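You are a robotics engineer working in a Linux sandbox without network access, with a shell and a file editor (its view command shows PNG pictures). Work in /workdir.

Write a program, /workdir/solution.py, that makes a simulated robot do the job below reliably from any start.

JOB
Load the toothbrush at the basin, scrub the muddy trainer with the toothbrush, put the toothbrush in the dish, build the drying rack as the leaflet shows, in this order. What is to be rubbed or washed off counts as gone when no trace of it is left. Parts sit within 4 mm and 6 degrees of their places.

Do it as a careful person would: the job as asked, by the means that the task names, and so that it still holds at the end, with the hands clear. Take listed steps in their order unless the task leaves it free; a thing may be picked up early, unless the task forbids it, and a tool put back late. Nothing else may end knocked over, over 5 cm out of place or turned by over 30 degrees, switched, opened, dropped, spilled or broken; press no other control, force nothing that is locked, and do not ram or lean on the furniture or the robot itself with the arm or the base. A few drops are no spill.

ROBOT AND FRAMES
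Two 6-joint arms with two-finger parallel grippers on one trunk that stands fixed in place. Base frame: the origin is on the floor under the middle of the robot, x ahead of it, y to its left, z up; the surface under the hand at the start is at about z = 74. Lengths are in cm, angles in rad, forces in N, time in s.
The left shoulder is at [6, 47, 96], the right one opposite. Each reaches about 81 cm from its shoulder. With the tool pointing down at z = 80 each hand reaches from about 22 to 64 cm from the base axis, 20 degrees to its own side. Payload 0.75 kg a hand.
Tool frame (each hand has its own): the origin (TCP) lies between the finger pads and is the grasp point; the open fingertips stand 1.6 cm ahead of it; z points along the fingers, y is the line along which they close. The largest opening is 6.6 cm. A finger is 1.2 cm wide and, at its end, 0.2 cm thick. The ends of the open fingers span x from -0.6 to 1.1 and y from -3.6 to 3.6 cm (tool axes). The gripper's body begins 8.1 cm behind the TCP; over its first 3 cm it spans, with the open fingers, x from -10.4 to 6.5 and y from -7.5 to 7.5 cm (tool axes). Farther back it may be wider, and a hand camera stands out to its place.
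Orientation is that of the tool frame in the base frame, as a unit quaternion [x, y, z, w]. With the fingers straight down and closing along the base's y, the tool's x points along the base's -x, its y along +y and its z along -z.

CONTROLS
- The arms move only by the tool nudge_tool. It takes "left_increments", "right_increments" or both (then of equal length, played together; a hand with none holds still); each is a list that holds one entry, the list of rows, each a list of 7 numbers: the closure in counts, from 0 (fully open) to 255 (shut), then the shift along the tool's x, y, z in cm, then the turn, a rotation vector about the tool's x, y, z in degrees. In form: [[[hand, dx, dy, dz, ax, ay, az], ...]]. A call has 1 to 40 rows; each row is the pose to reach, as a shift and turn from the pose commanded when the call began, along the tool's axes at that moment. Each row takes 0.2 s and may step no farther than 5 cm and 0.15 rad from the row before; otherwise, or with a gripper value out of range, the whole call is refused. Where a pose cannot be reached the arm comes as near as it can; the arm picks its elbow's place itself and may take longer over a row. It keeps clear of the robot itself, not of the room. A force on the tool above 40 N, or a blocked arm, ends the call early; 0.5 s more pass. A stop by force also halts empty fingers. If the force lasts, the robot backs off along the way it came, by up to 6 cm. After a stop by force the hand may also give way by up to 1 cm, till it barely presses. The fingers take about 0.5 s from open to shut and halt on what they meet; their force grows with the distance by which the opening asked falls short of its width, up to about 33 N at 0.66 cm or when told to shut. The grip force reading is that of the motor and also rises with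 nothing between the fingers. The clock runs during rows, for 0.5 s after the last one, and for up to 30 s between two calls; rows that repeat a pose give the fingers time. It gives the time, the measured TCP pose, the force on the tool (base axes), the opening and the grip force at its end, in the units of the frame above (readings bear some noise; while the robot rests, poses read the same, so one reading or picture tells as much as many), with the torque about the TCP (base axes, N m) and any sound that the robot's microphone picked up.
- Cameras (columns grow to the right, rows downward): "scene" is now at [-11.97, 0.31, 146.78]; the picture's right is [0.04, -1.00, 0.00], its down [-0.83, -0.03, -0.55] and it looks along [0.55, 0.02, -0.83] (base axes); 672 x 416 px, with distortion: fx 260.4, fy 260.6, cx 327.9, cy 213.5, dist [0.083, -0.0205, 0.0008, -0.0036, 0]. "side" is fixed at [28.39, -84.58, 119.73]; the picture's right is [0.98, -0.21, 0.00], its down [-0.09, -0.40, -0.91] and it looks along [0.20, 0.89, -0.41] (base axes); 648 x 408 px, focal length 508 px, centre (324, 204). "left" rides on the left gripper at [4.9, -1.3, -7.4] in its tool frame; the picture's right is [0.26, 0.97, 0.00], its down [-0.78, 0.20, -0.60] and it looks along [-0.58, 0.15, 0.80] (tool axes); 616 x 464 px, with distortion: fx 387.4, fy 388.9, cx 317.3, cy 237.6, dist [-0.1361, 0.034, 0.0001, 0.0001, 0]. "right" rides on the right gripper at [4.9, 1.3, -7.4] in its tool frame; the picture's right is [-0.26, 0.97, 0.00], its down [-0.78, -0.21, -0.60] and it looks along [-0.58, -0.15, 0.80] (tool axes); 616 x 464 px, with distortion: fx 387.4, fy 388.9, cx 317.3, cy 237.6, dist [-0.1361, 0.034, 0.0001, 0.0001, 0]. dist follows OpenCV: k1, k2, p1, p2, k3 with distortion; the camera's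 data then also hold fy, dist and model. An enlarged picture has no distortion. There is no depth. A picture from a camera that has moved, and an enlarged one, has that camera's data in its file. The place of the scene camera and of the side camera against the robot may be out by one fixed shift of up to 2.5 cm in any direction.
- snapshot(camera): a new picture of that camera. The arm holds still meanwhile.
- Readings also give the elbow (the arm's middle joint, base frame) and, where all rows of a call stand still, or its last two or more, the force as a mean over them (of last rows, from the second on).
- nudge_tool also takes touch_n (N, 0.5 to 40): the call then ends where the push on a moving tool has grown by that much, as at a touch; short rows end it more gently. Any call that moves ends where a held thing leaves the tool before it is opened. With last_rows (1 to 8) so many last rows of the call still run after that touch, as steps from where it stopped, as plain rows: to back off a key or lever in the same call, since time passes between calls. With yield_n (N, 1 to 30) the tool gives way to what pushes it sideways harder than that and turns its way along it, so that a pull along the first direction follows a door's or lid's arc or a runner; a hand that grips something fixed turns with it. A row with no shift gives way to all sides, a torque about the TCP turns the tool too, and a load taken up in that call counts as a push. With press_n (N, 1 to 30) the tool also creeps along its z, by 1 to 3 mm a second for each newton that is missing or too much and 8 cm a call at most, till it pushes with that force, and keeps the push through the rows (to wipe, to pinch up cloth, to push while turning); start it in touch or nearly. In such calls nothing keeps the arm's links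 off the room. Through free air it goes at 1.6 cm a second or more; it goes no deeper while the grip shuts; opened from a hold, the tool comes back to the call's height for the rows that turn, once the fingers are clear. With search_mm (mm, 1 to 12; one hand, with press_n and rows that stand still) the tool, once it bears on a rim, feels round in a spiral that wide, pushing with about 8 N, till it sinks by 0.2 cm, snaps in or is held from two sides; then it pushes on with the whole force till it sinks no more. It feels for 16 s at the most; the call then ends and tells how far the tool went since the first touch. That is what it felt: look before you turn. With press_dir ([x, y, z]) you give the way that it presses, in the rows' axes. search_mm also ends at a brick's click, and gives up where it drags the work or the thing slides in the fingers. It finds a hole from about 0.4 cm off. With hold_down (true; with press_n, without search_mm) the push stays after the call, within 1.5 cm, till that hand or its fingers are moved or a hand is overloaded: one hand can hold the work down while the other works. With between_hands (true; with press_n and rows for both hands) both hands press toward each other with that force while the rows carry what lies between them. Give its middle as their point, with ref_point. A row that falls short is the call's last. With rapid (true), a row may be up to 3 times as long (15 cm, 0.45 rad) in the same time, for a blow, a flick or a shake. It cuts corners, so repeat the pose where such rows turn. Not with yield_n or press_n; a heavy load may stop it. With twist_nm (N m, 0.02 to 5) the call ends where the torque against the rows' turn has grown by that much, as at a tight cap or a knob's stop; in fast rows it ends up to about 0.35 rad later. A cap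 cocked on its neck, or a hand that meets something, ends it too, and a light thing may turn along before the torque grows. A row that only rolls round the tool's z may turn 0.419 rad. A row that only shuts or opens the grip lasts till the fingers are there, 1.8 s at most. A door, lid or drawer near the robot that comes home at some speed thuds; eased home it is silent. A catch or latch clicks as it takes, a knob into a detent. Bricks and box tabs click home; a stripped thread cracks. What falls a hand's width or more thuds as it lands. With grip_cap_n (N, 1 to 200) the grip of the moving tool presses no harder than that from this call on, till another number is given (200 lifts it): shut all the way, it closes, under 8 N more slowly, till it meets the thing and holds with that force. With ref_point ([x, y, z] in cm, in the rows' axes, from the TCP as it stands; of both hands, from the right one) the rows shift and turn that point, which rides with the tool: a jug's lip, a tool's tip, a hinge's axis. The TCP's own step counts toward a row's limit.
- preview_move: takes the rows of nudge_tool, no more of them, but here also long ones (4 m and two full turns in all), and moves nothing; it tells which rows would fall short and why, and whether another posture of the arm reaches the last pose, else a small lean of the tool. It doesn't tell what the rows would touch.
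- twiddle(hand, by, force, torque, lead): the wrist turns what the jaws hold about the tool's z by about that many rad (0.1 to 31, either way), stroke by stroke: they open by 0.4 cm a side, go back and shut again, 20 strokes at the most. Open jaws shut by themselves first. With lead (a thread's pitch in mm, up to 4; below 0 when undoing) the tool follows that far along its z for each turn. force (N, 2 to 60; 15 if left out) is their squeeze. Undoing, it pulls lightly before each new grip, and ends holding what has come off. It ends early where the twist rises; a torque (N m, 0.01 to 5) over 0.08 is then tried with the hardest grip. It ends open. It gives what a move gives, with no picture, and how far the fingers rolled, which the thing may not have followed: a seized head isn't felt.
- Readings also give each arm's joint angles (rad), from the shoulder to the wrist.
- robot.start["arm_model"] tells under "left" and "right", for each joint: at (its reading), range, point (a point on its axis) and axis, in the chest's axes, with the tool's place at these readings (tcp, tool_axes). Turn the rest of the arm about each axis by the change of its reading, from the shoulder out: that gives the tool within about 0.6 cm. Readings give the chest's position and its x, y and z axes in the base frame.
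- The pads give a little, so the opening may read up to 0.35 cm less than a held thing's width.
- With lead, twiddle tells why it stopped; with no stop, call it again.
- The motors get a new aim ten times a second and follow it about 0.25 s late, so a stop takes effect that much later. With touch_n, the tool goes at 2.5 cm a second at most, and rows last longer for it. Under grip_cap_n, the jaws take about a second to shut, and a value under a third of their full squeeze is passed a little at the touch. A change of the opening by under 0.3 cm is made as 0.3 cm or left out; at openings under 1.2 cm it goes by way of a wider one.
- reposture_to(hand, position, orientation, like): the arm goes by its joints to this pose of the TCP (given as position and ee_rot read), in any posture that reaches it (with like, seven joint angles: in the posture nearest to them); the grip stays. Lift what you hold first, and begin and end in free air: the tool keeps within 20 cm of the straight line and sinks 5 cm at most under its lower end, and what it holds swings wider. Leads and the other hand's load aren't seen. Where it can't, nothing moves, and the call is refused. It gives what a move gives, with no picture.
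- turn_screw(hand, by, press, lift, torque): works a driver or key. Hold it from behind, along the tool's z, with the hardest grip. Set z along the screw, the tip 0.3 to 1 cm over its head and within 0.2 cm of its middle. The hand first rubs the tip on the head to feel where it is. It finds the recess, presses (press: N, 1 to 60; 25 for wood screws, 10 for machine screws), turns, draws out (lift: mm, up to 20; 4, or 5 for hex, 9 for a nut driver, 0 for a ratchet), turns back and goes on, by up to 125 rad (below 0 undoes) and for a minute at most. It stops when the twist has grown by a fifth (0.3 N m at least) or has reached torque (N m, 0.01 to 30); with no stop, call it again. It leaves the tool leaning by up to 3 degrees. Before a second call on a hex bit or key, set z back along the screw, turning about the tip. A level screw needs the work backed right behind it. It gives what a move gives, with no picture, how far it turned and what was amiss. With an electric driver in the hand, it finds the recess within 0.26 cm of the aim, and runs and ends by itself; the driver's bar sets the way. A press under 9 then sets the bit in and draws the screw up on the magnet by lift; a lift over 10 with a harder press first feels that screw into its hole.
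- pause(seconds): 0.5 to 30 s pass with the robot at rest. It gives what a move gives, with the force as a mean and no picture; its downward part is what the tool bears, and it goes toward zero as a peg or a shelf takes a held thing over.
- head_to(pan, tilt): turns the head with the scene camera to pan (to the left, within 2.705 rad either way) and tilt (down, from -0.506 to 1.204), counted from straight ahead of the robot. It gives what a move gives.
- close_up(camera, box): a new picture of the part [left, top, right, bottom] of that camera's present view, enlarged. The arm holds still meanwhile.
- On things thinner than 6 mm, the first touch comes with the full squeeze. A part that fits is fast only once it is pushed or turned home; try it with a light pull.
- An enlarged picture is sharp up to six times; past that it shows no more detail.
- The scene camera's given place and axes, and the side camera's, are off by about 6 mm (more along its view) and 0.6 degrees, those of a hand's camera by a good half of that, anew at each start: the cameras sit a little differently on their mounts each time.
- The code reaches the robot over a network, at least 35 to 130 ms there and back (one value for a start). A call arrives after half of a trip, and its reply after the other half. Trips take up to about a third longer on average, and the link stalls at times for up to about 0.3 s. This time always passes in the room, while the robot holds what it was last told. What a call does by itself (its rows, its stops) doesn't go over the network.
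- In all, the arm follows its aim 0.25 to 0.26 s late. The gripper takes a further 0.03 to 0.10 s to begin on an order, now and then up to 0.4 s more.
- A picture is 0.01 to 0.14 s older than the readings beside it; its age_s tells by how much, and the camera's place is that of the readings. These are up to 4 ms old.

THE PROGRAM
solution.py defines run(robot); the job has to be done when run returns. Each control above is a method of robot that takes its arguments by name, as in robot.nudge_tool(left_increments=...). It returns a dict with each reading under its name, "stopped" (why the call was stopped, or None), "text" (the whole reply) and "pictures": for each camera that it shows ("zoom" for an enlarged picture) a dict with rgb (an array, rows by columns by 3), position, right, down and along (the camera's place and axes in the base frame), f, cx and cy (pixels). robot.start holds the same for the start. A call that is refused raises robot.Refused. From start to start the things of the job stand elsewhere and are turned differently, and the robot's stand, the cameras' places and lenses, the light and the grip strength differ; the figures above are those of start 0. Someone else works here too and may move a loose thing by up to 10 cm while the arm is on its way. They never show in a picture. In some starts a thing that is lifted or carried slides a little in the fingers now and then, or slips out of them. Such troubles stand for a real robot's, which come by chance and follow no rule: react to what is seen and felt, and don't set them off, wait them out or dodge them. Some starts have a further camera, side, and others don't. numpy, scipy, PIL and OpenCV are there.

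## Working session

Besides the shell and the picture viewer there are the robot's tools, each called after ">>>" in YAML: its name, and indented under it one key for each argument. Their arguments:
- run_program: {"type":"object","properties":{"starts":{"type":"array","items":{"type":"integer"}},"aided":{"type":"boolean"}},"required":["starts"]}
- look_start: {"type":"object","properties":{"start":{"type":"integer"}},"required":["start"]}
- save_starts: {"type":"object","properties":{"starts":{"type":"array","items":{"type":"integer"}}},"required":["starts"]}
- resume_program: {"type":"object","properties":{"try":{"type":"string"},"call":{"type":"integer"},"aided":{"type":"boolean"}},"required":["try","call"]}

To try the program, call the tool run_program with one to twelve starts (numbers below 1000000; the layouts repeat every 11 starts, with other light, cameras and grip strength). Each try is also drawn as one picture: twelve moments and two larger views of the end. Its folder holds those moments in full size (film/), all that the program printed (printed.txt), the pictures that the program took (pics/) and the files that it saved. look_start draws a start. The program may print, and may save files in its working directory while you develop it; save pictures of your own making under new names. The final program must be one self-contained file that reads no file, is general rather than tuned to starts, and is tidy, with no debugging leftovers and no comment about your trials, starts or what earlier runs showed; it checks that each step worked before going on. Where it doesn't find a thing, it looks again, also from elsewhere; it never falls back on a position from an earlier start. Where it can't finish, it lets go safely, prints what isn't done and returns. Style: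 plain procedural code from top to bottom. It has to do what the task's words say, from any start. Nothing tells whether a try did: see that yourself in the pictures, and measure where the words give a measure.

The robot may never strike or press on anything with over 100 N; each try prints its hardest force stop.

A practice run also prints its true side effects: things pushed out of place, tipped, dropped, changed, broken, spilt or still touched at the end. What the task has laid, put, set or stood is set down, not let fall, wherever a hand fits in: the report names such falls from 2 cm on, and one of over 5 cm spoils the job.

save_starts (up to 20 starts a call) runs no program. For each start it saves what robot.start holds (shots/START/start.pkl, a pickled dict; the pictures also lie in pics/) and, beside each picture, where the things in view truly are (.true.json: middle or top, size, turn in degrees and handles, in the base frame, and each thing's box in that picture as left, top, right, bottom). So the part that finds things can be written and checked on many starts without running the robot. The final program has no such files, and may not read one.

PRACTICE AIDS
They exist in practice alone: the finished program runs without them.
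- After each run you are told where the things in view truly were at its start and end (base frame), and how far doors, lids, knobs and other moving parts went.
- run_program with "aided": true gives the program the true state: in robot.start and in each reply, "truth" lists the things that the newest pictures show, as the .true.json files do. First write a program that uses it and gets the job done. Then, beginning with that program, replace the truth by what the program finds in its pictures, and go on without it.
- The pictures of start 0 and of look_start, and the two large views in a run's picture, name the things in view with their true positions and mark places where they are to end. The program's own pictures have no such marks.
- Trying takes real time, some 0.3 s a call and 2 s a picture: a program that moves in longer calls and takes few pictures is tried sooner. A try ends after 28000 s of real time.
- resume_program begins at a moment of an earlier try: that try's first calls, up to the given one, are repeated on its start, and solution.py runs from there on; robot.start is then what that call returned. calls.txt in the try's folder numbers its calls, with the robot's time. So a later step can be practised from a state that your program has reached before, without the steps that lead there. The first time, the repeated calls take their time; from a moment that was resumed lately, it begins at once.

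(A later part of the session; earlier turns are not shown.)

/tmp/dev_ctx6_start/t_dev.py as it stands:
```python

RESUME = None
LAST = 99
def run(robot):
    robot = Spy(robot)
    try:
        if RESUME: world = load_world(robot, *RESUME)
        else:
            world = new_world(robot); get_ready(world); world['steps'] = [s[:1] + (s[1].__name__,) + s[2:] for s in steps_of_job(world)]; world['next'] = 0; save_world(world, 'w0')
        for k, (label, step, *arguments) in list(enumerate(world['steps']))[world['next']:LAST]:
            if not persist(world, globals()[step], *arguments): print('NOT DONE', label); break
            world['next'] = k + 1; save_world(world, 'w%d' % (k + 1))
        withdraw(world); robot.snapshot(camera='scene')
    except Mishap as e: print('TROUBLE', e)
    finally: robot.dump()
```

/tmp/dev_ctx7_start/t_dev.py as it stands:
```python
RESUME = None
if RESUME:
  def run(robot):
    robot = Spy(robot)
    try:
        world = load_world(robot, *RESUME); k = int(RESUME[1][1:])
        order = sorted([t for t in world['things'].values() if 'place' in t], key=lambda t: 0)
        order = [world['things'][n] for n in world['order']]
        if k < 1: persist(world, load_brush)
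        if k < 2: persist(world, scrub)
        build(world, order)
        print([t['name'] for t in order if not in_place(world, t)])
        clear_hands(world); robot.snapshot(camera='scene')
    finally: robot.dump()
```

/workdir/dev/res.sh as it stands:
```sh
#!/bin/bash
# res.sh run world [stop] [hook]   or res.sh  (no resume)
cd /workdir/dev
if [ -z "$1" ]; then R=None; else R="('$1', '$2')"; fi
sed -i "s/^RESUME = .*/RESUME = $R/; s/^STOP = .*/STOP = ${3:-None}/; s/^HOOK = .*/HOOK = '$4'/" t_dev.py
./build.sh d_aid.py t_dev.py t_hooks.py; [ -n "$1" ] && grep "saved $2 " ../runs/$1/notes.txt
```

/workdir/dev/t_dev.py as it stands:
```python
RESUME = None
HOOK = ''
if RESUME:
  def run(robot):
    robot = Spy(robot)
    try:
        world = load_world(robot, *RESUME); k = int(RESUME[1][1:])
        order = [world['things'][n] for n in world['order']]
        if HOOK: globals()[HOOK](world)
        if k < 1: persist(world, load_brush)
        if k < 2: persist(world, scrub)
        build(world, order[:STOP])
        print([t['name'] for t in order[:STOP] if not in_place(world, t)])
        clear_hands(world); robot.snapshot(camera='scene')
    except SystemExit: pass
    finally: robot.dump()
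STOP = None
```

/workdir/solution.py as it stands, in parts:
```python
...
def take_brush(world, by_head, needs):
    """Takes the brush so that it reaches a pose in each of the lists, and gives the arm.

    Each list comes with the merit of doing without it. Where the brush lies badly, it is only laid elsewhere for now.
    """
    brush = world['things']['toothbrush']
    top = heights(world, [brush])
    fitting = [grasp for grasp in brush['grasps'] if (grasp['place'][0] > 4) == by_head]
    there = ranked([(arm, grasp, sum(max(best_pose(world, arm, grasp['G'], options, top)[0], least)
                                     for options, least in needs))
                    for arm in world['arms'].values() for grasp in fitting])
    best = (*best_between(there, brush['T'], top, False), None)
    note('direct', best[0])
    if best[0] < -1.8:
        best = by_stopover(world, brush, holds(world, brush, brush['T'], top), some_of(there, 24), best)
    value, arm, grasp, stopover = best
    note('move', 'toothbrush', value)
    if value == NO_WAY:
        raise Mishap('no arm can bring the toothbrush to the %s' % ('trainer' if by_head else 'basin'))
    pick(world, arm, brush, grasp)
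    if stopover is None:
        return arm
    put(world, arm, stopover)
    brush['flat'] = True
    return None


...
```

```bash
cd /workdir/dev; cat d_aid.py; ls ../runs/039_start63; grep -n "saved w0" ../runs/039_start6*/notes.txt
```

```text
# ---- development aids
import pickle, time
np.set_printoptions(precision=2, suppress=True, linewidth=200)
def truth_poses(truth):
    out = {}; seen = set()
    for t in truth:
        n = t['name']
        if 'centre' not in t or 'yaw' not in t or (n, tuple(t['centre'])) in seen: continue
        seen.add((n, tuple(t['centre']))); c = np.array(t['centre']); a = t['yaw'] * DEG; g = np.r_[c[:2], TABLE]
        if n == 'rack tray': out['tray'] = pose(g, rz(a + np.pi / 2))
        if n == 'side frame': out['frame' + '12'['frame1' in out]] = pose(c, rz(a - np.pi / 2) @ rx(np.pi / 2)) @ pose([0, 0, -8.25])
        if n == 'cross rail': out['rail' + '12'['rail1' in out]] = pose(c, rz(a + np.pi / 2))
        if 'washed insole' in n: out[n.split()[0] + ' insole'] = pose(c, rz(a)) @ pose([4.85, -(.3 if 'left' in n else -.3), -.2])
        if 'trainer' in n: out['left trainer' if 'washed' in n else 'right trainer'] = pose(g, rz(a))
        if n == 'toothbrush': out['toothbrush'] = pose(c + [0, 0, .03], rz(a))
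        if n == 'basin': out['basin'] = pose(g)
        if n == 'dish': out['dish'] = pose(g, rz(a + np.pi / 2))
    return out
NOTES = []; T0 = time.time()
def note(*a):
    line_ = ' '.join(('%.2f' % x if isinstance(x, float) else str(x)) for x in a)
    NOTES.append(line_)
    with open('notes.txt', 'a') as f: f.write('%4d ' % (time.time() - T0) + line_ + '\n')
class Spy:
    """records every call for offline replay"""
    def __init__(self, robot):
        self.r = robot; self.start = robot.start; self.Refused = robot.Refused; self.log = [('start', {}, dict(robot.start))]; self.truth = robot.start.get('truth')
    def __getattr__(self, n):
        f = getattr(self.r, n)
        def g(**k):
            r = f(**k); self.log.append((n, k, dict(r))); self.last = r; return r
        return g
    def dump(self):
        note('peak MB', __import__('resource').getrusage(0).ru_maxrss // 1024)
        pickle.dump(self.log, open('log.pkl', 'wb'))
def save_world(world, name):
    pickle.dump({k: v for k, v in world.items() if k != 'robot'}, open(name + '.pkl', 'wb'))
    note('saved', name, 'after call', len(world['robot'].log) - 1)
U = np.array([1, 1, 1, 57.3, 57.3, 57.3])
LOOKS = []
def versus(world, thing, views, things):
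    """saves the overlay and compares with the truth"""
    ims = []
    for v in views:
        im = np.clip(215 * np.maximum(v['image'], 0) ** .75, 0, 255).astype(np.uint8); im[~v['valid']] //= 2
        p = outline(v, things, 5.0)
        if p is not None:
            off, f = find_borders(v, p, 3)
            for q, o, ff in zip(p['pixel'], off, f): cv2.circle(im, tuple(np.int32(np.rint(q * 8))), 7, (0, 255, 0) if ff and abs(o) < 1.8 else (255, 0, 0), -1, cv2.LINE_AA, 3)
        ims.append(cv2.resize(im, (int(im.shape[1] * 416 / im.shape[0]), 416), interpolation=cv2.INTER_AREA))
    n = world.get('calls', 0) + len(world['robot'].log) - 1
    cv2.imwrite('look_%03d.jpg' % n, np.hstack(ims)[:, :, ::-1])
    ts = [t for r in world['robot'].log[-len(views):] if r != 0 for t in r[2].get('truth', []) if 'centre' in t and t['name'] == TRUE_NAME(thing['name'])]
    tr = [t for r in world['robot'].log if r != 0 for t in r[2].get('truth', []) if t['name'] == 'rack tray']
    if not ts or not tr: return '#%d' % n
    c = centre_of(thing) - np.r_[world['things']['tray']['T'][:2, 3] - tr[-1]['centre'][:2], 0]; t = min(ts, key=lambda t: length(c - t['centre']))
    return '#%d err %s yaw %.1f/%s tilt %.1f/%s' % (n, c - t['centre'], heading(thing['T']) / DEG, t.get('yaw'), np.arccos(min(thing['T'][2, 2], 1)) / DEG, t.get('tilt'))
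def TRUE_NAME(name):
    return {'right trainer': 'muddy trainer', 'left trainer': 'washed trainer', 'left insole': 'left washed insole', 'right insole': 'right washed insole'}.get(name, 'side frame' if 'frame' in name else 'cross rail' if 'rail' in name else name)
def centre_of(thing):
    return apply(thing['T'], {'trainer': (0, 0, 5.3), 'frame': (0, 0, 8.25), 'insole': (-4.85, .3 * thing['side'], .2)}.get(thing['kind'], (0, 0, 0)))
def save_world(world, name):
    n = world.get('calls', 0) + len(world['robot'].log) - 1
    pickle.dump(dict({k: v for k, v in world.items() if k not in ('robot', 'troubles')}, calls=n), open(name + '.pkl', 'wb'))
    note('saved', name, 'after call', n)
plain_in_order = in_order
def in_order(world):
    order = plain_in_order(world); world['order'] = [t['name'] for t in order]; return order
def load_world(robot, run, name):
    world = pickle.load(open('/workdir/runs/%s/%s.pkl' % (run, name), 'rb')); world['robot'] = robot
    fresh = new_things()
    world['troubles'] = (Mishap, getattr(robot, 'Refused', Mishap), ValueError, LookupError, cv2.error)
    world.setdefault('wet', True); world.setdefault('random', np.random.default_rng(0)); world.setdefault('span', (-45, 55))
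    if world['fixtures'] and not isinstance(world['fixtures'][0], dict):
        w0 = pickle.load(open('/workdir/runs/%s/w0.pkl' % run, 'rb')); w0['fixtures'] = []; w0['span'] = table_span(w0['view']); add_fixtures(w0); world['fixtures'], world['span'] = w0['fixtures'], w0['span']
    for n, t in world['things'].items():
        t['shape'] = fresh[n]['shape']; prepare(t)
        for k, v in fresh[n].items(): t.setdefault(k, v)
    return world
def slim(world):
    w = {k: v for k, v in world.items() if k not in ('robot', 'view', 'troubles')}
    w['things'] = {n: {k: v for k, v in t.items() if k not in ('grasps', 'shape', 'skin', 'hanging', 'resting')} for n, t in world['things'].items()}
    w['arms'] = {h: dict(a, held=a['held'] and w['things'][a['held']['name']]) for h, a in world['arms'].items()}
    w['scene'] = dict(world['scene'], lens=dict(world['scene']['lens'], rgb=np.zeros(world['scene']['lens']['rgb'].shape[:2] + (0,))))
    return w
plain_look = look
def look(world, arm, thing, *a, **k):
    if 'offline_look' not in world['robot'].__dict__:
        n = len(world['robot'].log) - 1
        pickle.dump((slim(world), arm['hand'], thing['name'], a, k, n), open('look_%03d.pkl' % (n + 2 + world.get('calls', 0)), 'wb'))
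    return plain_look(world, arm, thing, *a, **k)
def mud_picture(world, colours, brown, cap):
    n = world.get('calls', 0) + len(world['robot'].log) - 1
    a = np.clip(300 * np.maximum(colours, 0) ** .75, 0, 255); b = np.repeat(np.clip(brown * 600, 0, 255)[..., None], 3, 2); b[~cap, 2] = 120; b[cap & (brown > .12), 1:] = 0
    cv2.imwrite('mud_%03d.png' % n, cv2.resize(np.uint8(np.vstack([a[::-1, ::-1], b[::-1, ::-1]])), None, fx=3, fy=3)[:, :, ::-1])
    return '#%d' % n
def heading(T):
    return np.arctan2(T[1, 0], T[0, 0])
calls.txt
film
film.png
log.pkl
look_045.jpg
look_048.jpg
look_048.pkl
look_058.jpg
look_058.pkl
look_061.jpg
look_061.pkl
look_063.jpg
look_063.pkl
look_068.jpg
look_068.pkl
look_073.jpg
look_073.pkl
look_083.jpg
look_084.jpg
look_088.jpg
look_088.pkl
look_095.jpg
look_095.pkl
look_099.jpg
look_099.pkl
look_101.jpg
look_101.pkl
look_108.jpg
look_108.pkl
look_110.jpg
look_110.pkl
look_117.jpg
look_117.pkl
look_119.jpg
look_119.pkl
look_126.jpg
look_126.pkl
look_128.jpg
look_128.pkl
look_135.jpg
look_135.pkl
look_137.jpg
look_137.pkl
look_144.jpg
look_144.pkl
look_146.jpg
look_146.pkl
look_150.jpg
look_150.pkl
look_166.jpg
look_167.jpg
look_168.jpg
look_169.jpg
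look_171.jpg
look_174.jpg
look_174.pkl
look_183.jpg
look_183.pkl
look_193.jpg
look_194.jpg
look_195.jpg
look_197.jpg
look_200.jpg
look_200.pkl
look_210.jpg
look_210.pkl
look_219.jpg
look_220.jpg
look_223.jpg
look_223.pkl
look_230.jpg
look_230.pkl
look_240.jpg
look_241.jpg
look_243.jpg
look_246.jpg
look_246.pkl
look_252.jpg
look_252.pkl
look_256.jpg
look_256.pkl
look_262.jpg
look_262.pkl
look_273.jpg
look_273.pkl
look_280.jpg
look_281.jpg
look_282.jpg
look_284.jpg
look_287.jpg
look_287.pkl
look_294.jpg
look_294.pkl
look_297.jpg
look_297.pkl
look_311.jpg
look_312.jpg
look_315.jpg
look_315.pkl
look_322.jpg
look_322.pkl
look_325.jpg
look_325.pkl
look_328.jpg
look_328.pkl
look_339.jpg
look_339.pkl
look_346.jpg
look_347.jpg
look_349.jpg
look_352.jpg
look_352.pkl
look_359.jpg
look_359.pkl
look_362.jpg
look_362.pkl
look_367.jpg
look_367.pkl
look_378.jpg
look_378.pkl
look_385.jpg
look_386.jpg
look_387.jpg
look_388.jpg
look_389.jpg
look_390.jpg
look_392.jpg
look_395.jpg
look_395.pkl
look_401.jpg
look_401.pkl
look_404.jpg
look_404.pkl
look_407.jpg
look_407.pkl
look_418.jpg
look_418.pkl
look_425.jpg
look_426.jpg
look_427.jpg
look_428.jpg
look_429.jpg
look_430.jpg
look_432.jpg
look_435.jpg
look_435.pkl
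look_444.jpg
look_444.pkl
look_447.jpg
look_447.pkl
look_458.jpg
look_459.jpg
look_460.jpg
look_461.jpg
look_462.jpg
look_463.jpg
look_466.jpg
look_466.pkl
look_473.jpg
look_473.pkl
look_476.jpg
look_476.pkl
look_488.jpg
look_489.jpg
look_490.jpg
look_491.jpg
look_492.jpg
look_493.jpg
look_494.jpg
look_496.jpg
look_499.jpg
look_499.pkl
look_506.jpg
look_506.pkl
look_509.jpg
look_509.pkl
look_520.jpg
look_521.jpg
look_522.jpg
look_523.jpg
look_524.jpg
look_525.jpg
mud_085.png
mud_102.png
mud_111.png
mud_120.png
mud_129.png
mud_138.png
mud_147.png
notes.txt
pics
printed.txt
solution.py
w0.pkl
w1.pkl
w10.pkl
w11.pkl
w2.pkl
w3.pkl
w4.pkl
w5.pkl
w6.pkl
w7.pkl
w8.pkl
w9.pkl
../runs/039_start62/notes.txt:28:  89 saved w0 after call 43
../runs/039_start63/notes.txt:28: 102 saved w0 after call 43
../runs/039_start64/notes.txt:28: 103 saved w0 after call 43
../runs/039_start65/notes.txt:28: 105 saved w0 after call 43
../runs/039_start66/notes.txt:28: 102 saved w0 after call 43
../runs/039_start67/notes.txt:39: 109 saved w0 after call 59
../runs/039_start68/notes.txt:28: 101 saved w0 after call 43
../runs/039_start69/notes.txt:39: 119 saved w0 after call 59
```

```bash
cd /workdir/dev; cat p5_find.py
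```

```text
# ---------------------------------------------------------------- finding the things

# Colours against the table's white: the logarithms of red over green, of blue over green and of green.
COLOURS = ((TEAL, (-.65, .01, -.42)), (TEAL, (-.9, .02, -.8)), (TEAL, (-.4, .01, -.3)), (WOOD, (.17, -.33, -.45)),
           (CLOTH, (-.3, .33, -1)), (CLOTH, (-.15, .15, -1.15)), (RED, (.55, -.12, -.88)), (RED, (.3, -.05, -.7)),
           (YELLOW, (.16, -1.1, -.26)), (GREEN, (-.66, -.39, -.6)), (GREEN, (-.35, -.25, -.45)),
           (SOLE, (-.12, .01, -1.1)), (GREY, (-.07, .06, -.5)), (GREY, (-.08, .08, -.8)), (PLAIN, (0, 0, 0)),
           (PLAIN, (0, -.04, -.35)), (PLAIN, (0, -.1, -.7)), (PLAIN, (0, 0, -1.2)), (PLAIN, (0, 0, -1.9)),
           (PLAIN, (-.2, -.15, -.35)))
MISTAKEN = {SOLE: (SOLE, CLOTH, PLAIN), WOOD: (WOOD, YELLOW)}


def new_things():
    """Each thing's kind, shape and the pose in which it lies about, over its own spot of the table."""
    flat = np.eye(4)
    lying = pose([0, 0, 0.6], rx(np.pi / 2)) @ pose([0, 0, -8.25])
    table = (('tray', 'tray', tray_shape(), flat), ('basin', 'basin', basin_shape(), flat),
             ('dish', 'dish', dish_shape(), flat), ('toothbrush', 'brush', brush_shape(), pose([0, 0, 2.03])),
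             ('left trainer', 'trainer', trainer_shape(1), flat), ('right trainer', 'trainer', trainer_shape(-1), flat),
             ('frame1', 'frame', frame_shape(), lying), ('frame2', 'frame', frame_shape(), lying),
             ('rail1', 'rail', rail_shape(), pose([0, 0, 0.9])), ('rail2', 'rail', rail_shape(), pose([0, 0, 0.9])),
             ('left insole', 'insole', insole_shape(1), pose([0, 0, 1.6])),
             ('right insole', 'insole', insole_shape(-1), pose([0, 0, 1.6])))
    return {name: dict(name=name, kind=kind, shape=shape, lying=rest, side=-1 if 'right' in name else 1, T=None,
                       flat=True, lost=True, moves=0, searches=0)
            for name, kind, shape, rest in table}


def plan_view(view, span=(-85, 85), scale=4.0):
    """The picture as if its camera looked straight down, so that a thing looks alike wherever it lies in the span of y."""
    place = eye(view)[:3, 3]
    plan = dict(body=dict(T=pose(place, np.array([[0, -1.0, 0], [-1, 0, 0], [0, 0, -1]]))), mount=np.eye(4),
                f=np.full(2, scale * (place[2] - TABLE)), centre=scale * np.array([85 - place[1], 98 - place[0]]))
    size = (int(80 * scale), int(165 * scale))
    ground = on_level(plan, np.mgrid[:size[0], :size[1]][::-1].transpose(1, 2, 0), TABLE).reshape(*size, 3)
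    pixels = np.float32(np.clip(project(view, ground), -9, 9999))
    deck = DECK_X + max(DECK_X - place[0], 0) * (DECK_Z - TABLE) / (place[2] - DECK_Z)
    plan['valid'] = (sample(view['valid'], pixels, False) & (ground[..., 0] > deck + 1)
                     & (ground[..., 1] > span[0]) & (ground[..., 1] < span[1]))
    plan['image'] = cv2.remap(view['image'], pixels[..., 0], pixels[..., 1], cv2.INTER_LINEAR)
    bright = plan['valid'] & (np.abs(ground[..., 1]) < 55) & (plan['image'].min(-1) > 0.8)
    if bright.any():
        plan['image'] /= np.median(plan['image'][bright], axis=0)
    return plan


def table_span(view):
    """From which y to which the white table is seen."""
    plan = plan_view(view)
    white = plan['valid'] & (plan['image'].min(-1) > 0.72) & (np.ptp(plan['image'], axis=-1) < 0.07)
    x, y, _ = on_level(plan, np.argwhere(ndimage.binary_opening(white, iterations=3))[:, ::-1], TABLE).T
    counts, edges = np.histogram(y[x < 70], np.arange(-85.1, 86))
    seen = edges[:-1][counts > 320]
    return (seen.min() + 2, seen.max() - 1) if len(seen) else (-85, 85)


def likeness(view):
    """For each tint, how like it each pixel is, from -1 to 1; 0 where the picture tells nothing."""
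    logs = np.log(np.maximum(view['image'], 0) + 0.02)
    colours = np.stack([logs[..., 0] - logs[..., 1], logs[..., 2] - logs[..., 1], logs[..., 1] * 0.3], -1)
    far = np.stack([np.linalg.norm(colours - np.float32(colour) * (1, 1, 0.3), axis=-1) for _, colour in COLOURS])
    tints = np.array([tint for tint, _ in COLOURS])
    return {tint: np.float32(np.clip((far[tints != tint].min(0) - far[tints == tint].min(0)) / 0.05, -1, 1)
                             * view['valid']) for tint in set(tints) - {PLAIN}}


def match(plan, maps, thing, T, reach):
    """How well the thing, turned as at T, fits the plan at best within so many cm of T, and its pose there."""
    scale = plan['f'][0] / (eye(plan)[2, 3] - TABLE)
    corners = project(plan, apply(T, np.concatenate([piece[2] for piece in thing['shape']])))
    low, high = np.int32(corners.min(0) - 1.5 * scale), np.int32(corners.max(0) + 1.5 * scale)
    window = dict(plan, centre=plan['centre'] - low, valid=np.ones((high - low)[::-1], bool))
    labels, total, weight = paint(window, [dict(thing, T=T)])[0], 0, 0
    labels[labels == LIT] = GREY
    slack = int(reach * scale)
    for tint in set(np.unique(labels)) & set(maps):
        inside = np.uint8(labels == tint)
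        around = cv2.dilate(inside, np.ones((int(scale) * 2 + 1,) * 2, np.uint8)) * (labels < 0)
        template = np.float32(inside - 0.4 * around * inside.sum() / max(around.sum(), 1))
        area = cv2.warpAffine(maps[tint], np.float32([[1, 0, slack - low[0]], [0, 1, slack - low[1]]]),
                              tuple((high - low + 2 * slack).tolist()), flags=cv2.INTER_NEAREST, borderValue=-1)
        total = total + cv2.matchTemplate(area, template, cv2.TM_CCORR) / np.sqrt(inside.sum())
        weight += 1.4 * np.sqrt(inside.sum())
    row, column = np.unravel_index(total.argmax(), total.shape)
    shift = np.array([slack - row, slack - column, 0]) / scale * (eye(plan)[2, 3] - T[2, 3]) / (eye(plan)[2, 3] - TABLE)
    return total.max() / weight, moved(T, shift)


def spot(plan, maps, thing, near=(50, 0), reach=70):
    """Searches the plan for the thing lying about. Gives how well it fits, up to 1, and its pose."""
    rough = dict(plan, f=plan['f'] / 2, centre=(plan['centre'] - 0.5) / 2)
    small = {tint: cv2.resize(plane, None, fx=0.5, fy=0.5, interpolation=cv2.INTER_AREA) for tint, plane in maps.items()}
    period = dict(basin=1, tray=90, dish=180, rail=180).get(thing['kind'], 360)
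    found = [match(rough, small, thing, pose([*near, TABLE], rz(yaw * DEG)) @ thing['lying'], reach)
             for yaw in np.arange(0, period, 6) - period // 2]
    found = [match(plan, maps, thing, T, 5) for _, T in sorted(found, key=lambda pair: -pair[0])[:6]]
    T = max(found, key=lambda pair: pair[0])[1]
    return max((match(plan, maps, thing, moved(T, [0, 0, 0, 0, 0, yaw * DEG]), 1.5) for yaw in range(-5, 6)),
               key=lambda pair: pair[0])


def strike_out(plan, maps, things, overlaid=False):
    """Takes what these things cover out of the maps. If they may hide or bear another, only their own tints go."""
    labels = paint(plan, things)[0]
    covered = ndimage.binary_dilation(labels >= 0)
    for tint, plane in maps.items():
        if overlaid:
            alike = (labels >= 0) & np.isin(labels % len(TINTS), MISTAKEN.get(tint, tint))
            plane[covered] = np.maximum(plane[covered], 0)
            plane[ndimage.binary_dilation(alike, iterations=2)] = 0
        else:
            plane[covered] = np.minimum(plane[covered], -0.3)


def coloured_points(view, things, body):
    """Points on the things in view, or on the one that is the body, with their tints."""
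    labels, pieces = paint(view, things)
    random, places, tints = np.random.default_rng(0), [], []
    for number, tint, pixels, corners in pieces:
        if tint in dict(COLOURS) and tint != PLAIN and (body is view['body'] or body is things[number]):
            count = int(np.sqrt(min(cv2.contourArea(np.float32(pixels)), 40000)) / 3) + 1
            inner = apply(eye(view), random.dirichlet(np.full(len(corners), 1.2 / len(corners)), count) @ corners)
            inner = inner[sample(labels, project(view, inner), -1) == number * len(TINTS) + tint]
            places += list(inner)
            tints += [tint] * len(inner)
    chosen = random.permutation(len(places))[:600]
    return np.reshape(places, (-1, 3))[chosen], np.array(tints)[chosen]


def roughly(views, things, body, cover):
    """Brings a body, known to that covariance, to where the things' colours fall on those of the pictures."""
    clues = [(view, likeness(view), *coloured_points(view, things, body)) for view in views]
    clues = [clue for clue in clues if len(clue[2]) >= 20]
    for view, maps, _, _ in clues:
        if body is not view['body']:
            strike_out(view, maps, [thing for thing in things if thing is not body], True)
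    random, centre, mean, spread = np.random.default_rng(0), body['T'][:3, 3], np.zeros(6), cover
    for blur in (10, 8, 6, 5, 4, 3, 2, 2) if clues else ():
        steps = random.multivariate_normal(mean, spread, 700)
        turns = Rotation.from_rotvec(steps[:, 3:]).as_matrix()
        score = -0.002 * np.einsum('ni,ij,nj->n', steps, np.linalg.inv(cover), steps)
        for view, maps, places, tints in clues:
            if body is view['body']:
                pixels = project(view, (places - centre - steps[:, None, :3]) @ turns + centre)
            else:
                pixels = project(view, (places - centre) @ turns.transpose(0, 2, 1) + centre + steps[:, None, :3])
            score += sum(sample(cv2.GaussianBlur(maps[tint], (0, 0), blur), pixels[:, tints == tint], -0.2).sum(1)
                         for tint in set(tints)) / len(places)
        best = steps[np.argsort(-score)[:40]]
        mean, spread = best.mean(0), 1.3 * np.cov(best.T) + 0.001 * cover
    body['T'] = moved(body['T'], mean)


# ---------------------------------------------------------------- looking

ON_TABLE = np.array([1, 1, 0, 0, 0, 4 * DEG])
SCENE_SPREAD = np.r_[[1.5] * 3, [0.7 * DEG] * 3]


def placed(world):
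    """The things that have been seen, if only where they are no more."""
    return [thing for thing in world['things'].values() if thing['T'] is not None]


def known(world):
    return [thing for thing in world['things'].values() if not thing['lost']]


def corners_of(thing, T=None):
    return apply(thing['T'] if T is None else T, np.concatenate([piece[2] for piece in thing['shape']]))


def arm_shape(arm):
    """The whole arm as pieces in the base frame."""
    T, places = tool(arm), apply(footing(arm), chain(arm['hand'], arm['q'] + arm['errors'][:6])[1])
    ball = np.r_[box(*[(-2.8, 2.8)] * 3), 4.3 * np.eye(3), -4.3 * np.eye(3)]
    links = [np.r_[a + ball * size, b + ball] for a, b, size in ((places[1] - (0, 0, 8), places[1], 2),
                                                                 (places[1], places[2], 1.2), (*places[2:4], 1.5))]
    return [(3, HIDING, points) for points in links + [
        apply(T, piece[2]) for piece in hand_shape() + finger_shape(arm['width'], HIDING)]]


def screen(view, shapes, margin):
    """Marks what these shapes hide, and so many pixels around it, as unseen."""
    hidden = np.uint8(paint(view, shapes)[0] >= 0)
    view['valid'] = view['valid'] & (cv2.dilate(hidden, np.ones((2 * margin + 1,) * 2, np.uint8)) == 0)
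    return view


def scene_view(world, points=None):
    """The scene camera's picture; of the given points, an enlarged one."""
    scene, robot = world['scene'], world['robot']
    if points is None:
        picture = robot.snapshot(camera='scene')['pictures']['scene']
    else:
        lens = scene['lens']
        K = np.array([[lens['f'], 0, lens['cx']], [0, lens.get('fy', lens['f']), lens['cy']], [0, 0, 1]])
        pixels = cv2.projectPoints(apply(inverse(scene['T']), points), np.zeros(3), np.zeros(3), K,
                                   np.array(lens.get('dist', np.zeros(5)), float))[0][:, 0]
        size = np.array(lens['rgb'].shape[1::-1], float)
        half = size * np.clip(((np.ptp(pixels, axis=0) + 10) / size).max(), 1 / 6, 1) / 2
        middle = np.clip((pixels.min(0) + pixels.max(0)) / 2, half, size - half)
        picture = robot.close_up(camera='scene', box=np.r_[middle - half, middle + half].tolist())['pictures']['zoom']
    view = make_view(picture, scene, np.eye(4))
    deck = dict(T=np.eye(4), shape=[(3, HIDING, box((0, DECK_X + 0.4), (-70, 70), [DECK_Z]))])
    arms = [dict(T=np.eye(4), shape=arm_shape(arm)) for arm in world['arms'].values()]
    return screen(view, arms + [deck], int(view['f'][0] / 200))


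def hand_view(world, arm, picture=None, q=None):
    picture = picture or world['robot'].snapshot(camera=arm['hand'])['pictures'][arm['hand']]
    q = arm['q'] if q is None else q
    view = make_view(picture, dict(T=tool(arm, q), q=q), arm['mount'])
    others = [dict(T=np.eye(4), shape=arm_shape(other)) for other in world['arms'].values() if other is not arm]
    return screen(view, others + [dict(T=view['body']['T'], shape=finger_shape(arm['width'], HIDING))], 5)


def spans_for(view, spread):
    """Search widths in pixels, from one that covers this spread of a hand's pose down to the finest."""
    widest = np.clip(3 * view['f'][0] * (spread[:3].max() / 20 + spread[3:].max()), 6, 24)
    return [span for span in (24, 16, 10, 6, 4, 3) if span <= widest * 1.3]


def localise(world, arm, view):
    """Finds the hand's true pose from the things in its picture and learns from it. Tells whether they fitted."""
    body, things = view['body'], known(world)
    body['T'] = tool(arm, body['q'])
    A = error_terms(arm, body['q'])
    cover = A @ arm['cover'] @ A.T + np.diag(np.r_[[0.15] * 3, [0.3 * DEG] * 3] ** 2)
    spread = np.sqrt(np.diag(cover))
    if spread[:3].max() > 0.6:
        roughly([view], things, body, cover)
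    steady = [thing for thing in things if thing is not arm['held']]
    spans = spans_for(view, spread)
    fit([view], things, [(body, spread)], spans[:-2], only=[thing for thing in steady if thing['kind'] != 'tray'])
    result = fit([view], things, [(body, np.r_[[1] * 3, [2 * DEG] * 3])], (6, 4, 3), only=steady)
    seen = result['seen'] * [thing is not arm['held'] for thing in things]
    note('localise', arm['hand'], gap(tool(arm, body['q']), body['T']) * [1, 1, 1, 57, 57, 57], seen.sum(), seen @ result['share'] / (seen.sum() + 1))
    if seen.sum() < 500 or seen @ result['share'] < 0.7 * seen.sum():
        body['T'] = tool(arm, body['q'])
        return False
    arm['looks'].append(dict(q=body['q'], T=body['T'], cover=result['cover']))
    calibrate(arm)
    return True


def line_up(world, view):
    """Shifts the scene camera, and all that it has found, so that the deck's dark edge is seen where it is."""
    xs = DECK_X + np.arange(-5, 5, 0.1)
    pixels = project(view, box(xs, range(-40, 41, 2), [DECK_Z])).reshape(len(xs), -1, 2)
    light = ndimage.gaussian_filter1d(np.median(sample(view['image'].mean(-1), pixels), axis=1), 2)
    for body in [world['scene']] + placed(world):
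        body['T'] = moved(body['T'], [DECK_X - xs[np.diff(light).argmax()], 0, 0])


def survey(world):
    """Finds all the things, and the scene camera's true pose by their sizes. Tells whether it has found them all."""
    things, picture = world['things'], world['robot'].snapshot(camera='scene')['pictures']['scene']
    scene = world['scene'] = dict(T=camera_pose(picture), lens=picture)
    line_up(world, scene_view(world))
    whole = world['view'] = scene_view(world)
    world['span'] = table_span(whole)
    plan = plan_view(whole, world['span'])
    maps = likeness(plan)
    for thing in things.values():
        score, thing['T'] = spot(plan, maps, thing)
        if score < 0.2:
            thing.update(T=None, lost=True)
        else:
            strike_out(plan, maps, [thing])
    found = placed(world)
    views = [scene_view(world, corners_of(thing)) for thing in found]
    fit(views, found, [(thing, ON_TABLE) for thing in found if thing['kind'] != 'tray'], (20, 14, 8))
    for kind in ('trainer', 'insole'):
        pair = [thing for thing in found if thing['kind'] == kind]
        own = [view for view, thing in zip(views, found) if thing['kind'] == kind]
        poses = max((refitted(own, pair, order) for order in ([T['T'] for T in pair], [T['T'] for T in pair[::-1]])),
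                    key=lambda trial: trial[0])[1]
        for thing, T in zip(pair, poses):
            thing['T'] = T
    free = [(thing, ON_TABLE) for thing in found if thing['kind'] != 'tray'] + [(scene, SCENE_SPREAD)]
    fit(views, found, free, (12, 8, 5), only=[thing for thing, _ in free])
    if things['tray']['T'] is not None:
        seat_tray(views[:1], things['tray'])
    result = fit(views, found, [(thing, ON_TABLE) for thing in found] + [(scene, SCENE_SPREAD)], (5, 4, 3, 3))
    note('survey', result['share'])
    line_up(world, whole)
    for thing, share in zip(found, result['share']):
        thing['lost'] = share < 0.55
    return len(known(world)) == len(things)


def refitted(views, things, poses):
    """How well the things fit from these poses on, and where they end."""
    trial = [dict(thing, T=T) for thing, T in zip(things, poses)]
    if not trial:
        return 0, []
    result = fit(views, trial, [(thing, ON_TABLE) for thing in trial], (12, 8, 5, 3, 2))
    note('refit', result['share'])
    return result['share'].mean(), [thing['T'] for thing in trial]


def seat_tray(views, tray):
    """The tray's ribs repeat and its outline is square, so it is fitted from several poses."""
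    starts = [tray['T'] @ pose([x, 0, 0], rz(yaw)) for yaw in (0, np.pi / 2) for x in (0, -0.8, 0.8)]
    T = max((refitted(views, [tray], [T]) for T in starts), key=lambda trial: trial[0])[1][0]
    tray['T'] = T if T[0, 0] > 0 else T @ pose(R=rz(np.pi))
```

```bash
cd /workdir/dev; cat >> t_hooks.py <<'EOF'
FORCE = []
def force_stopover(world):
    FORCE.extend([1, 0, 1, 0])
EOF
./res.sh 039_start63 w0 1 force_stopover
sed -i 's/    if best\[0\] < -1.8:/    if best[0] < -1.8 or (FORCE and FORCE.pop(0) and (best := (NO_WAY, None, None, None))):/' ../solution.py; grep -n "FORCE" ../solution.py
```

```text
2144 ../solution.py
 102 saved w0 after call 43
1738:    if best[0] < -1.8 or (FORCE and FORCE.pop(0) and (best := (NO_WAY, None, None, None))):
2142:FORCE = []
2144:    FORCE.extend([1, 0, 1, 0])
```

>>> resume_program:
  try: "039_start63"
  call: 43
  aided: true

```text
start 63: the program ran to its end; ended at 386 s after 201 calls; force stops 0; side effects: none; picture: runs/041_start63/film.png
truly, at the start (base frame, cm): toothbrush middle [62.8, 51.1, 76.0], turned 27.0 degrees; basin middle [76.1, 32.0, 77.0], turned -11.0 degrees; muddy trainer middle [42.5, 28.6, 79.3], turned -3.0 degrees; dish top [35.5, 56.1, 74.4], turned -91.0 degrees; rack tray middle [41.6, 4.0, 75.4], turned -92.0 degrees; side frame middle [67.0, 10.7, 74.6], turned 90.0 degrees; cross rail middle [41.0, -14.0, 74.9], turned 0.0 degrees; side frame middle [66.3, -11.5, 74.6], turned 89.0 degrees; cross rail middle [41.0, -19.0, 74.9], turned 0.0 degrees; washed trainer middle [40.0, 40.5, 79.3], turned 0.0 degrees; left washed insole middle [28.4, -26.7, 75.8], turned -7.0 degrees; right washed insole middle [27.0, -38.4, 75.8], turned -7.0 degrees; insole ball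 middle [37.4, -28.0, 75.8], turned to -0.0 degrees (shut -50.0, open 65.0); insole toe middle [42.6, -28.9, 75.8], turned to 0.0 degrees (shut -50.0, open 65.0); insole rest middle [34.1, -33.4, 74.8], turned -97.0 degrees
truly, at the end (base frame, cm): toothbrush middle [35.6, 56.1, 74.9], turned -1.0 degrees; basin middle [76.1, 32.0, 77.0], turned -11.0 degrees; muddy trainer middle [42.3, 28.6, 79.3], turned -4.0 degrees; dish top [35.5, 56.1, 74.4], turned -91.0 degrees; rack tray middle [41.6, 4.0, 75.4], turned -92.0 degrees; side frame middle [67.0, 10.7, 74.6], turned 90.0 degrees; cross rail middle [41.0, -14.0, 74.9], turned 0.0 degrees; side frame middle [66.3, -11.5, 74.6], turned 89.0 degrees; cross rail middle [41.0, -19.0, 74.9], turned 0.0 degrees; washed trainer middle [40.0, 40.5, 79.3], turned 0.0 degrees; left washed insole middle [28.4, -26.7, 75.8], turned -7.0 degrees; right washed insole middle [27.0, -38.4, 75.8], turned -7.0 degrees; dish middle [35.5, 56.1, 74.8], turned -91.0 degrees; insole ball middle [36.0, -39.4, 75.8], turned to -0.0 degrees (shut -50.0, open 65.0); insole toe middle [41.3, -39.7, 75.8], turned to 0.0 degrees (shut -50.0, open 65.0); insole rest middle [34.1, -33.4, 74.8], turned -97.0 degrees
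truly, parts that move: insole ball turns from -50 (shut) to 65 (open) degrees: -0 at the start, -0 to -0 on the way, -0 at the end; insole toe turns from -50 (shut) to 65 (open) degrees: 0 at the start, 0 to 0 on the way, 0 at the end; insole ball turns from -50 (shut) to 65 (open) degrees: -0 at the start, -0 to -0 on the way, -0 at the end; insole ball turns from -50 (shut) to 65 (open) degrees: -0 at the start, -0 to -0 on the way, -0 at the end; insole toe turns from -50 (shut) to 65 (open) degrees: 0 at the start, 0 to 0 on the way, 0 at the end; insole toe turns from -50 (shut) to 65 (open) degrees: 0 at the start, 0 to 0 on the way, 0 at the end
[]
```

```bash
cd /workdir/dev; cut -c1-200 ../runs/041_start63/notes.txt; cat ../runs/041_start63/printed.txt
```

```text
  34 measure tray [-0. -0. -0.  0.  0.  0.] 1.00 9207 #45
  42 direct -0.53
  44 move toothbrush -2.13
  54 look toothbrush hand [ 0.02  0.03 -0.1  -0.02  0.03  0.04] thing [-0.02 -0.01  0.    0.   -0.   -0.06] 0.99 1259 #48 err [-0.31  0.23  0.03] yaw 27.9/27.0 tilt 0.0/180
  56 at grasp [ 0.02 -0.03 -0.05 -0.04  0.05 -0.15]
  57 width 1.08 [ 0.02 -0.03 -0.   -0.05 -0.03 -0.33]
  61 look toothbrush hand [ 0.05  0.02 -0.01 -0.01  0.01 -0.02] thing [-0.26 -0.11  0.1  -0.7   1.38  0.63] 1.00 604 #54 err [-0.59  0.06  0.06] yaw 28.3/27.0 tilt 2.1/179
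  71 look toothbrush hand [-0.04 -0.05  0.03 -0.    0.04  0.04] thing [-0.02 -0.02 -0.02 -1.06 -0.02  0.17] 0.97 789 #57 err [-0.45  0.32 -0.03] yaw -89.7/-91.0 tilt 3.7/176
  75 down [-0.01 -0.02 -0.06 -0.08  0.06  0.2 ] 0.00
  83 measure tray [-0. -0. -0.  0.  0.  0.] 1.00 9185 #66
  84 measure toothbrush [ 0.16 -0.2   0.   -0.   -0.   -0.33] 0.95 796 #67 err [-0.4   0.11 -0.05] yaw -90.3/-91.0 tilt 2.3/177
  93 direct -0.90
  93 move toothbrush -0.90
 103 look toothbrush hand [ 0.08  0.06 -0.07 -0.14 -0.1  -0.06] thing [-0.02 -0.01  0.   -0.   -0.   -0.12] 0.97 1244 #70 err [-0.43  0.1  -0.05] yaw -90.4/-91.0 tilt 2.3/177
 105 at grasp [-0.04 -0.05 -0.05  0.12  0.09 -0.09]
 106 width 1.08 [ 0.1   0.03  0.04  0.28 -0.04  0.02]
 110 look toothbrush hand [ 0.03  0.03  0.03 -0.07  0.01 -0.04] thing [-0.06  0.03  0.03  0.1   0.01  0.4 ] 0.98 973 #77 err [-0.41  0.06  0.01] yaw -89.9/-91.0 tilt 2.5/177
 120 look basin hand [-0.01  0.02 -0.05 -0.    0.06 -0.04] thing [-0.01 -0.01  0.   -0.   -0.    0.05] 0.96 919 #80 err [-0.28  0.29 -3.  ] yaw 3.5/-11.0 tilt 0.0/0
 122 look toothbrush hand [ 0.01 -0.01 -0.05  0.03  0.02 -0.02] thing [ 0.04 -0.01  0.05  0.33 -0.76 -0.09] 0.98 585 #82 err [-0.17  0.34  0.14] yaw 29.7/30.0 tilt 48.0/132
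 133 look toothbrush hand [-0.02 -0.07  0.03  0.09 -0.06  0.  ] thing [-0.04 -0.06  0.08  0.41 -0.44  0.16] 0.98 617 #87 err [-0.25  0.36  0.1 ] yaw 29.9/30.0 tilt 48.1/132
 133 under water 1.17
 153 look toothbrush hand [-0.01  0.05 -0.01 -0.1  -0.08  0.03] thing [ 0.04 -0.12 -0.    0.16  0.01  0.66] 0.99 979 #93 err [-0.48  0.07  0.06] yaw -89.8/-90.0 tilt 1.7/179
 159 down [-0.14 -0.04 -0.14  0.35  0.35  0.07] 0.00
 167 measure tray [-0. -0. -0.  0.  0.  0.] 1.00 9185 #103
 167 measure toothbrush [ 0.25  0.04  0.   -0.   -0.    0.76] 0.96 801 #104 err [-0.38  0.05 -0.05] yaw -89.7/-91.0 tilt 2.3/177
 168 mud 857 0.48591548 [8.06 0.35] #105
 168 direct -0.20
 169 move toothbrush -0.88
 174 look toothbrush hand [ 0.04 -0.01 -0.02  0.11  0.01  0.13] thing [ 0.02  0.05 -0.   -0.   -0.   -0.21] 0.96 1249 #108 err [-0.36  0.1  -0.05] yaw -89.9/-91.0 tilt 2.3/177
 176 at grasp [ 0.09 -0.01 -0.01  0.11 -0.32 -0.07]
 178 width 1.08 [-0.06  0.   -0.    0.19  0.19 -0.11]
 182 look toothbrush hand [-0.02  0.11 -0.05  0.05  0.03 -0.06] thing [ 0.05 -0.14  0.01 -0.49 -0.07  0.04] 0.98 805 #114 err [-0.44  0.   -0.06] yaw -89.8/-91.0 tilt 3.0/177
 197 look toothbrush hand [-0.   -0.02 -0.01 -0.03  0.02 -0.02] thing [-0.1  -0.06 -0.05 -0.33  0.01  0.95] 0.93 740 #118 err [-0.48  0.24  0.19] yaw 91.1/89.0 tilt 2.2/179
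 202 down [-0.22  0.01 -0.22 -0.03  0.43 -0.07] 0.00
 211 measure tray [-0.  0. -0.  0.  0.  0.] 1.00 9185 #128
 212 measure toothbrush [ 0.26 -0.19  0.    0.   -0.   -1.49] 0.94 801 #129 err [-0.4   0.12 -0.05] yaw 88.5/89.0 tilt 2.3/177
 212 direct -0.20
 212 move toothbrush -0.20
 217 look toothbrush hand [ 0.06 -0.03  0.01 -0.05  0.03 -0.11] thing [ 0.02  0.11  0.    0.   -0.    0.25] 0.94 1205 #132 err [-0.39  0.23 -0.05] yaw 88.8/89.0 tilt 2.3/177
 220 at grasp [ 0.03  0.06  0.09  0.13  0.03 -0.01]
 221 width 1.15 [ 0.12  0.03  0.06 -0.01 -0.22  0.22]
 225 look toothbrush hand [-0.04 -0.01  0.02 -0.04  0.08 -0.05] thing [-0.11 -0.07  0.07  0.75  0.02  0.27] 0.98 1073 #140 err [-0.46  0.18  0.01] yaw 89.0/89.0 tilt 3.0/177
 231 look right trainer hand [-0.02 -0.01 -0.03  0.16  0.2   0.02] thing [ 0.02  0.01 -0.    0.   -0.    0.1 ] 0.92 2002 #143 err [-0.11  0.    0.  ] yaw -2.5/-3.0 tilt 0.0/0
 233 look toothbrush hand [-0.05 -0.05 -0.    0.11  0.15 -0.01] thing [-0.05 -0.05 -0.08  0.23  0.04  0.33] 0.99 1035 #145 err [-0.15  0.13 -0.05] yaw 88.4/88.0 tilt 17.6/162
 234 mud 858 0.48205072 [8.05 0.34] #146
 234 bare 0.61 [ 0.19 -0.1   0.35] [ 0.21  0.77 -0.85]
 261 look right trainer hand [ 0.   -0.    0.01  0.13  0.13  0.  ] thing [-0.04  0.    0.    0.   -0.   -0.11] 0.92 2034 #152 err [-0.15  0.    0.  ] yaw -2.6/-3.0 tilt 0.0/0
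 263 look toothbrush hand [-0.04 -0.02  0.01  0.1   0.09  0.01] thing [-0.02  0.03  0.01  0.56 -0.01 -0.18] 0.98 1037 #154 err [-0.14  0.05 -0.04] yaw 88.1/87.0 tilt 17.9/161
 264 mud 718 0.39260992 [8.12 0.35] #155
 264 bare 0.53 [0.8  0.23 0.09] [ 0.23  1.31 -0.84]
 290 look right trainer hand [-0.02 -0.02 -0.01  0.04  0.04 -0.01] thing [-0.08  0.    0.    0.   -0.   -0.18] 0.90 1996 #161 err [-0.13  0.01  0.  ] yaw -2.8/-3.0 tilt 0.0/0
 293 look toothbrush hand [-0.07 -0.    0.02  0.12  0.15 -0.01] thing [-0.07  0.03  0.03  0.28  0.   -0.32] 0.98 1045 #163 err [-0.09  0.11 -0.08] yaw 87.8/87.0 tilt 17.6/161
 294 mud 190 0.25052282 [8.84 0.09] #164
 294 bare 0.47 [ 1.09 -0.03 -0.2 ] [ 0.24  1.65 -0.61]
 323 look right trainer hand [-0.04 -0.02  0.02  0.05  0.   -0.03] thing [-0.06  0.01  0.    0.   -0.   -0.01] 0.92 1988 #170 err [-0.19  0.01  0.  ] yaw -2.8/-3.0 tilt 0.0/0
 325 look toothbrush hand [-0.01 -0.01  0.02  0.06  0.04 -0.01] thing [-0.01 -0.02 -0.08  1.38 -0.06 -0.38] 0.98 1043 #172 err [-0.16  0.06 -0.06] yaw 87.6/87.0 tilt 17.9/161
 326 mud 0 0.073354095  #173
 326 bare 0.36 [ 2.48  0.2  -0.48] [ 0.22  3.07 -0.68]
 353 look right trainer hand [-0.03 -0.01 -0.    0.04  0.01 -0.05] thing [-0.07  0.    0.    0.   -0.   -0.08] 0.90 1976 #179 err [-0.17  0.01  0.  ] yaw -2.9/-4.0 tilt 0.0/0
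 355 look toothbrush hand [-0.02 -0.01 -0.    0.04  0.04 -0.02] thing [ 0.    0.    0.    0.11 -0.01 -0.02] 0.98 1051 #181 err [-0.1   0.04 -0.03] yaw 87.5/87.0 tilt 18.0/161
 356 mud 0 0.07230824  #182
 356 bare 0.33 [ 2.65  0.23 -0.53] [ 0.23  3.18 -0.7 ]
 364 look toothbrush hand [-0.06  0.02 -0.02 -0.01  0.01 -0.01] thing [-0.06  0.02 -0.05  0.22  0.01 -0.28] 0.98 1052 #185 err [-0.45  0.06  0.05] yaw 88.2/88.0 tilt 3.0/177
 369 down [-0.1  -0.04 -0.11  0.02  0.28 -0.01] 0.00
 376 measure tray [ 0.  0. -0.  0.  0. -0.] 1.00 9185 #194
 377 measure toothbrush [ 0.13 -0.02  0.    0.   -0.   -0.67] 0.94 805 #195 err [-0.45  0.11 -0.05] yaw 88.1/88.0 tilt 2.3/177
 378 measure right trainer [ 0.02 -0.    0.    0.   -0.   -0.13] 0.93 1048 #196 err [-0.14  0.01  0.  ] yaw -3.0/-4.0 tilt 0.0/0
 378 direct -0.20
 378 move toothbrush -0.20
 382 look toothbrush hand [ 0.12 -0.02 -0.01 -0.06  0.03 -0.12] thing [ 0.01  0.14  0.    0.   -0.    0.26] 0.93 1224 #199 err [-0.45  0.24 -0.05] yaw 88.4/88.0 tilt 2.3/177
 386 at grasp [-0.01  0.09 -0.03 -0.14 -0.15 -0.17]
 387 width 1.15 [ 0.14  0.18 -0.03  0.12 -0.58 -0.27]
 390 look toothbrush hand [-0.01  0.01  0.   -0.03  0.06 -0.05] thing [-0.06 -0.11  0.04  0.52  0.02  0.69] 0.97 1073 #207 err [-0.42  0.19 -0.04] yaw 88.9/88.0 tilt 2.8/177
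 397 look right trainer hand [-0.01 -0.02 -0.04  0.07  0.18  0.03] thing [ 0.01  0.01 -0.    0.   -0.    0.12] 0.91 1966 #210 err [-0.13  0.02  0.  ] yaw -2.9/-4.0 tilt 0.0/0
 399 look toothbrush hand [-0.05 -0.03 -0.    0.05  0.13  0.01] thing [-0.03 -0.06  0.02 -0.04  0.05  0.25] 0.97 1040 #212 err [-0.09  0.11  0.01] yaw 87.8/87.0 tilt 17.5/162
 400 mud 0 0.06820384  #213
 400 bare 0.69 [ 0.02 -0.24  0.2 ] [ 0.55  0.51 -0.66]
 428 look right trainer hand [-0.   -0.01  0.01  0.03  0.05  0.01] thing [-0.04 -0.01  0.    0.   -0.   -0.08] 0.92 2003 #219 err [-0.17  0.01  0.  ] yaw -2.9/-4.0 tilt 0.0/0
 430 look toothbrush hand [-0.02 -0.02  0.01  0.06  0.06  0.01] thing [-0.01 -0.   -0.04  1.19 -0.05 -0.34] 0.98 1048 #221 err [-0.12  0.03 -0.01] yaw 87.5/87.0 tilt 17.9/160
 431 mud 0 0.07038939  #222
 440 look toothbrush hand [-0.09 -0.    0.02  0.04  0.03 -0.03] thing [ 0.01  0.06 -0.12  0.09 -0.26 -0.68] 0.95 1150 #225 err [-0.4  -0.04 -0.08] yaw -0.9/-1.0 tilt 2.4/177
 451 down [-0.14 -0.02 -0.06 -0.12  0.15  0.15] 0.00
 458 measure tray [ 0. -0. -0.  0.  0. -0.] 1.00 9185 #241
 459 measure dish [-0.01  0.    0.   -0.   -0.   -0.  ] 0.98 1023 #242 err [-0.44 -0.02 -0.8 ] yaw -0.4/-91.0 tilt 0.0/0
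 459 measure toothbrush [ 0.06 -0.01  0.    0.   -0.    0.89] 0.93 887 #243 err [-0.48 -0.03 -0.05] yaw 0.5/-1.0 tilt 2.3/177
 459 == toothbrush off by 0.01 False [ 0.07 -0.01 -0.    0.    0.    0.89]
 460 saved w3 after call 243
 460 peak MB 208
[]
```

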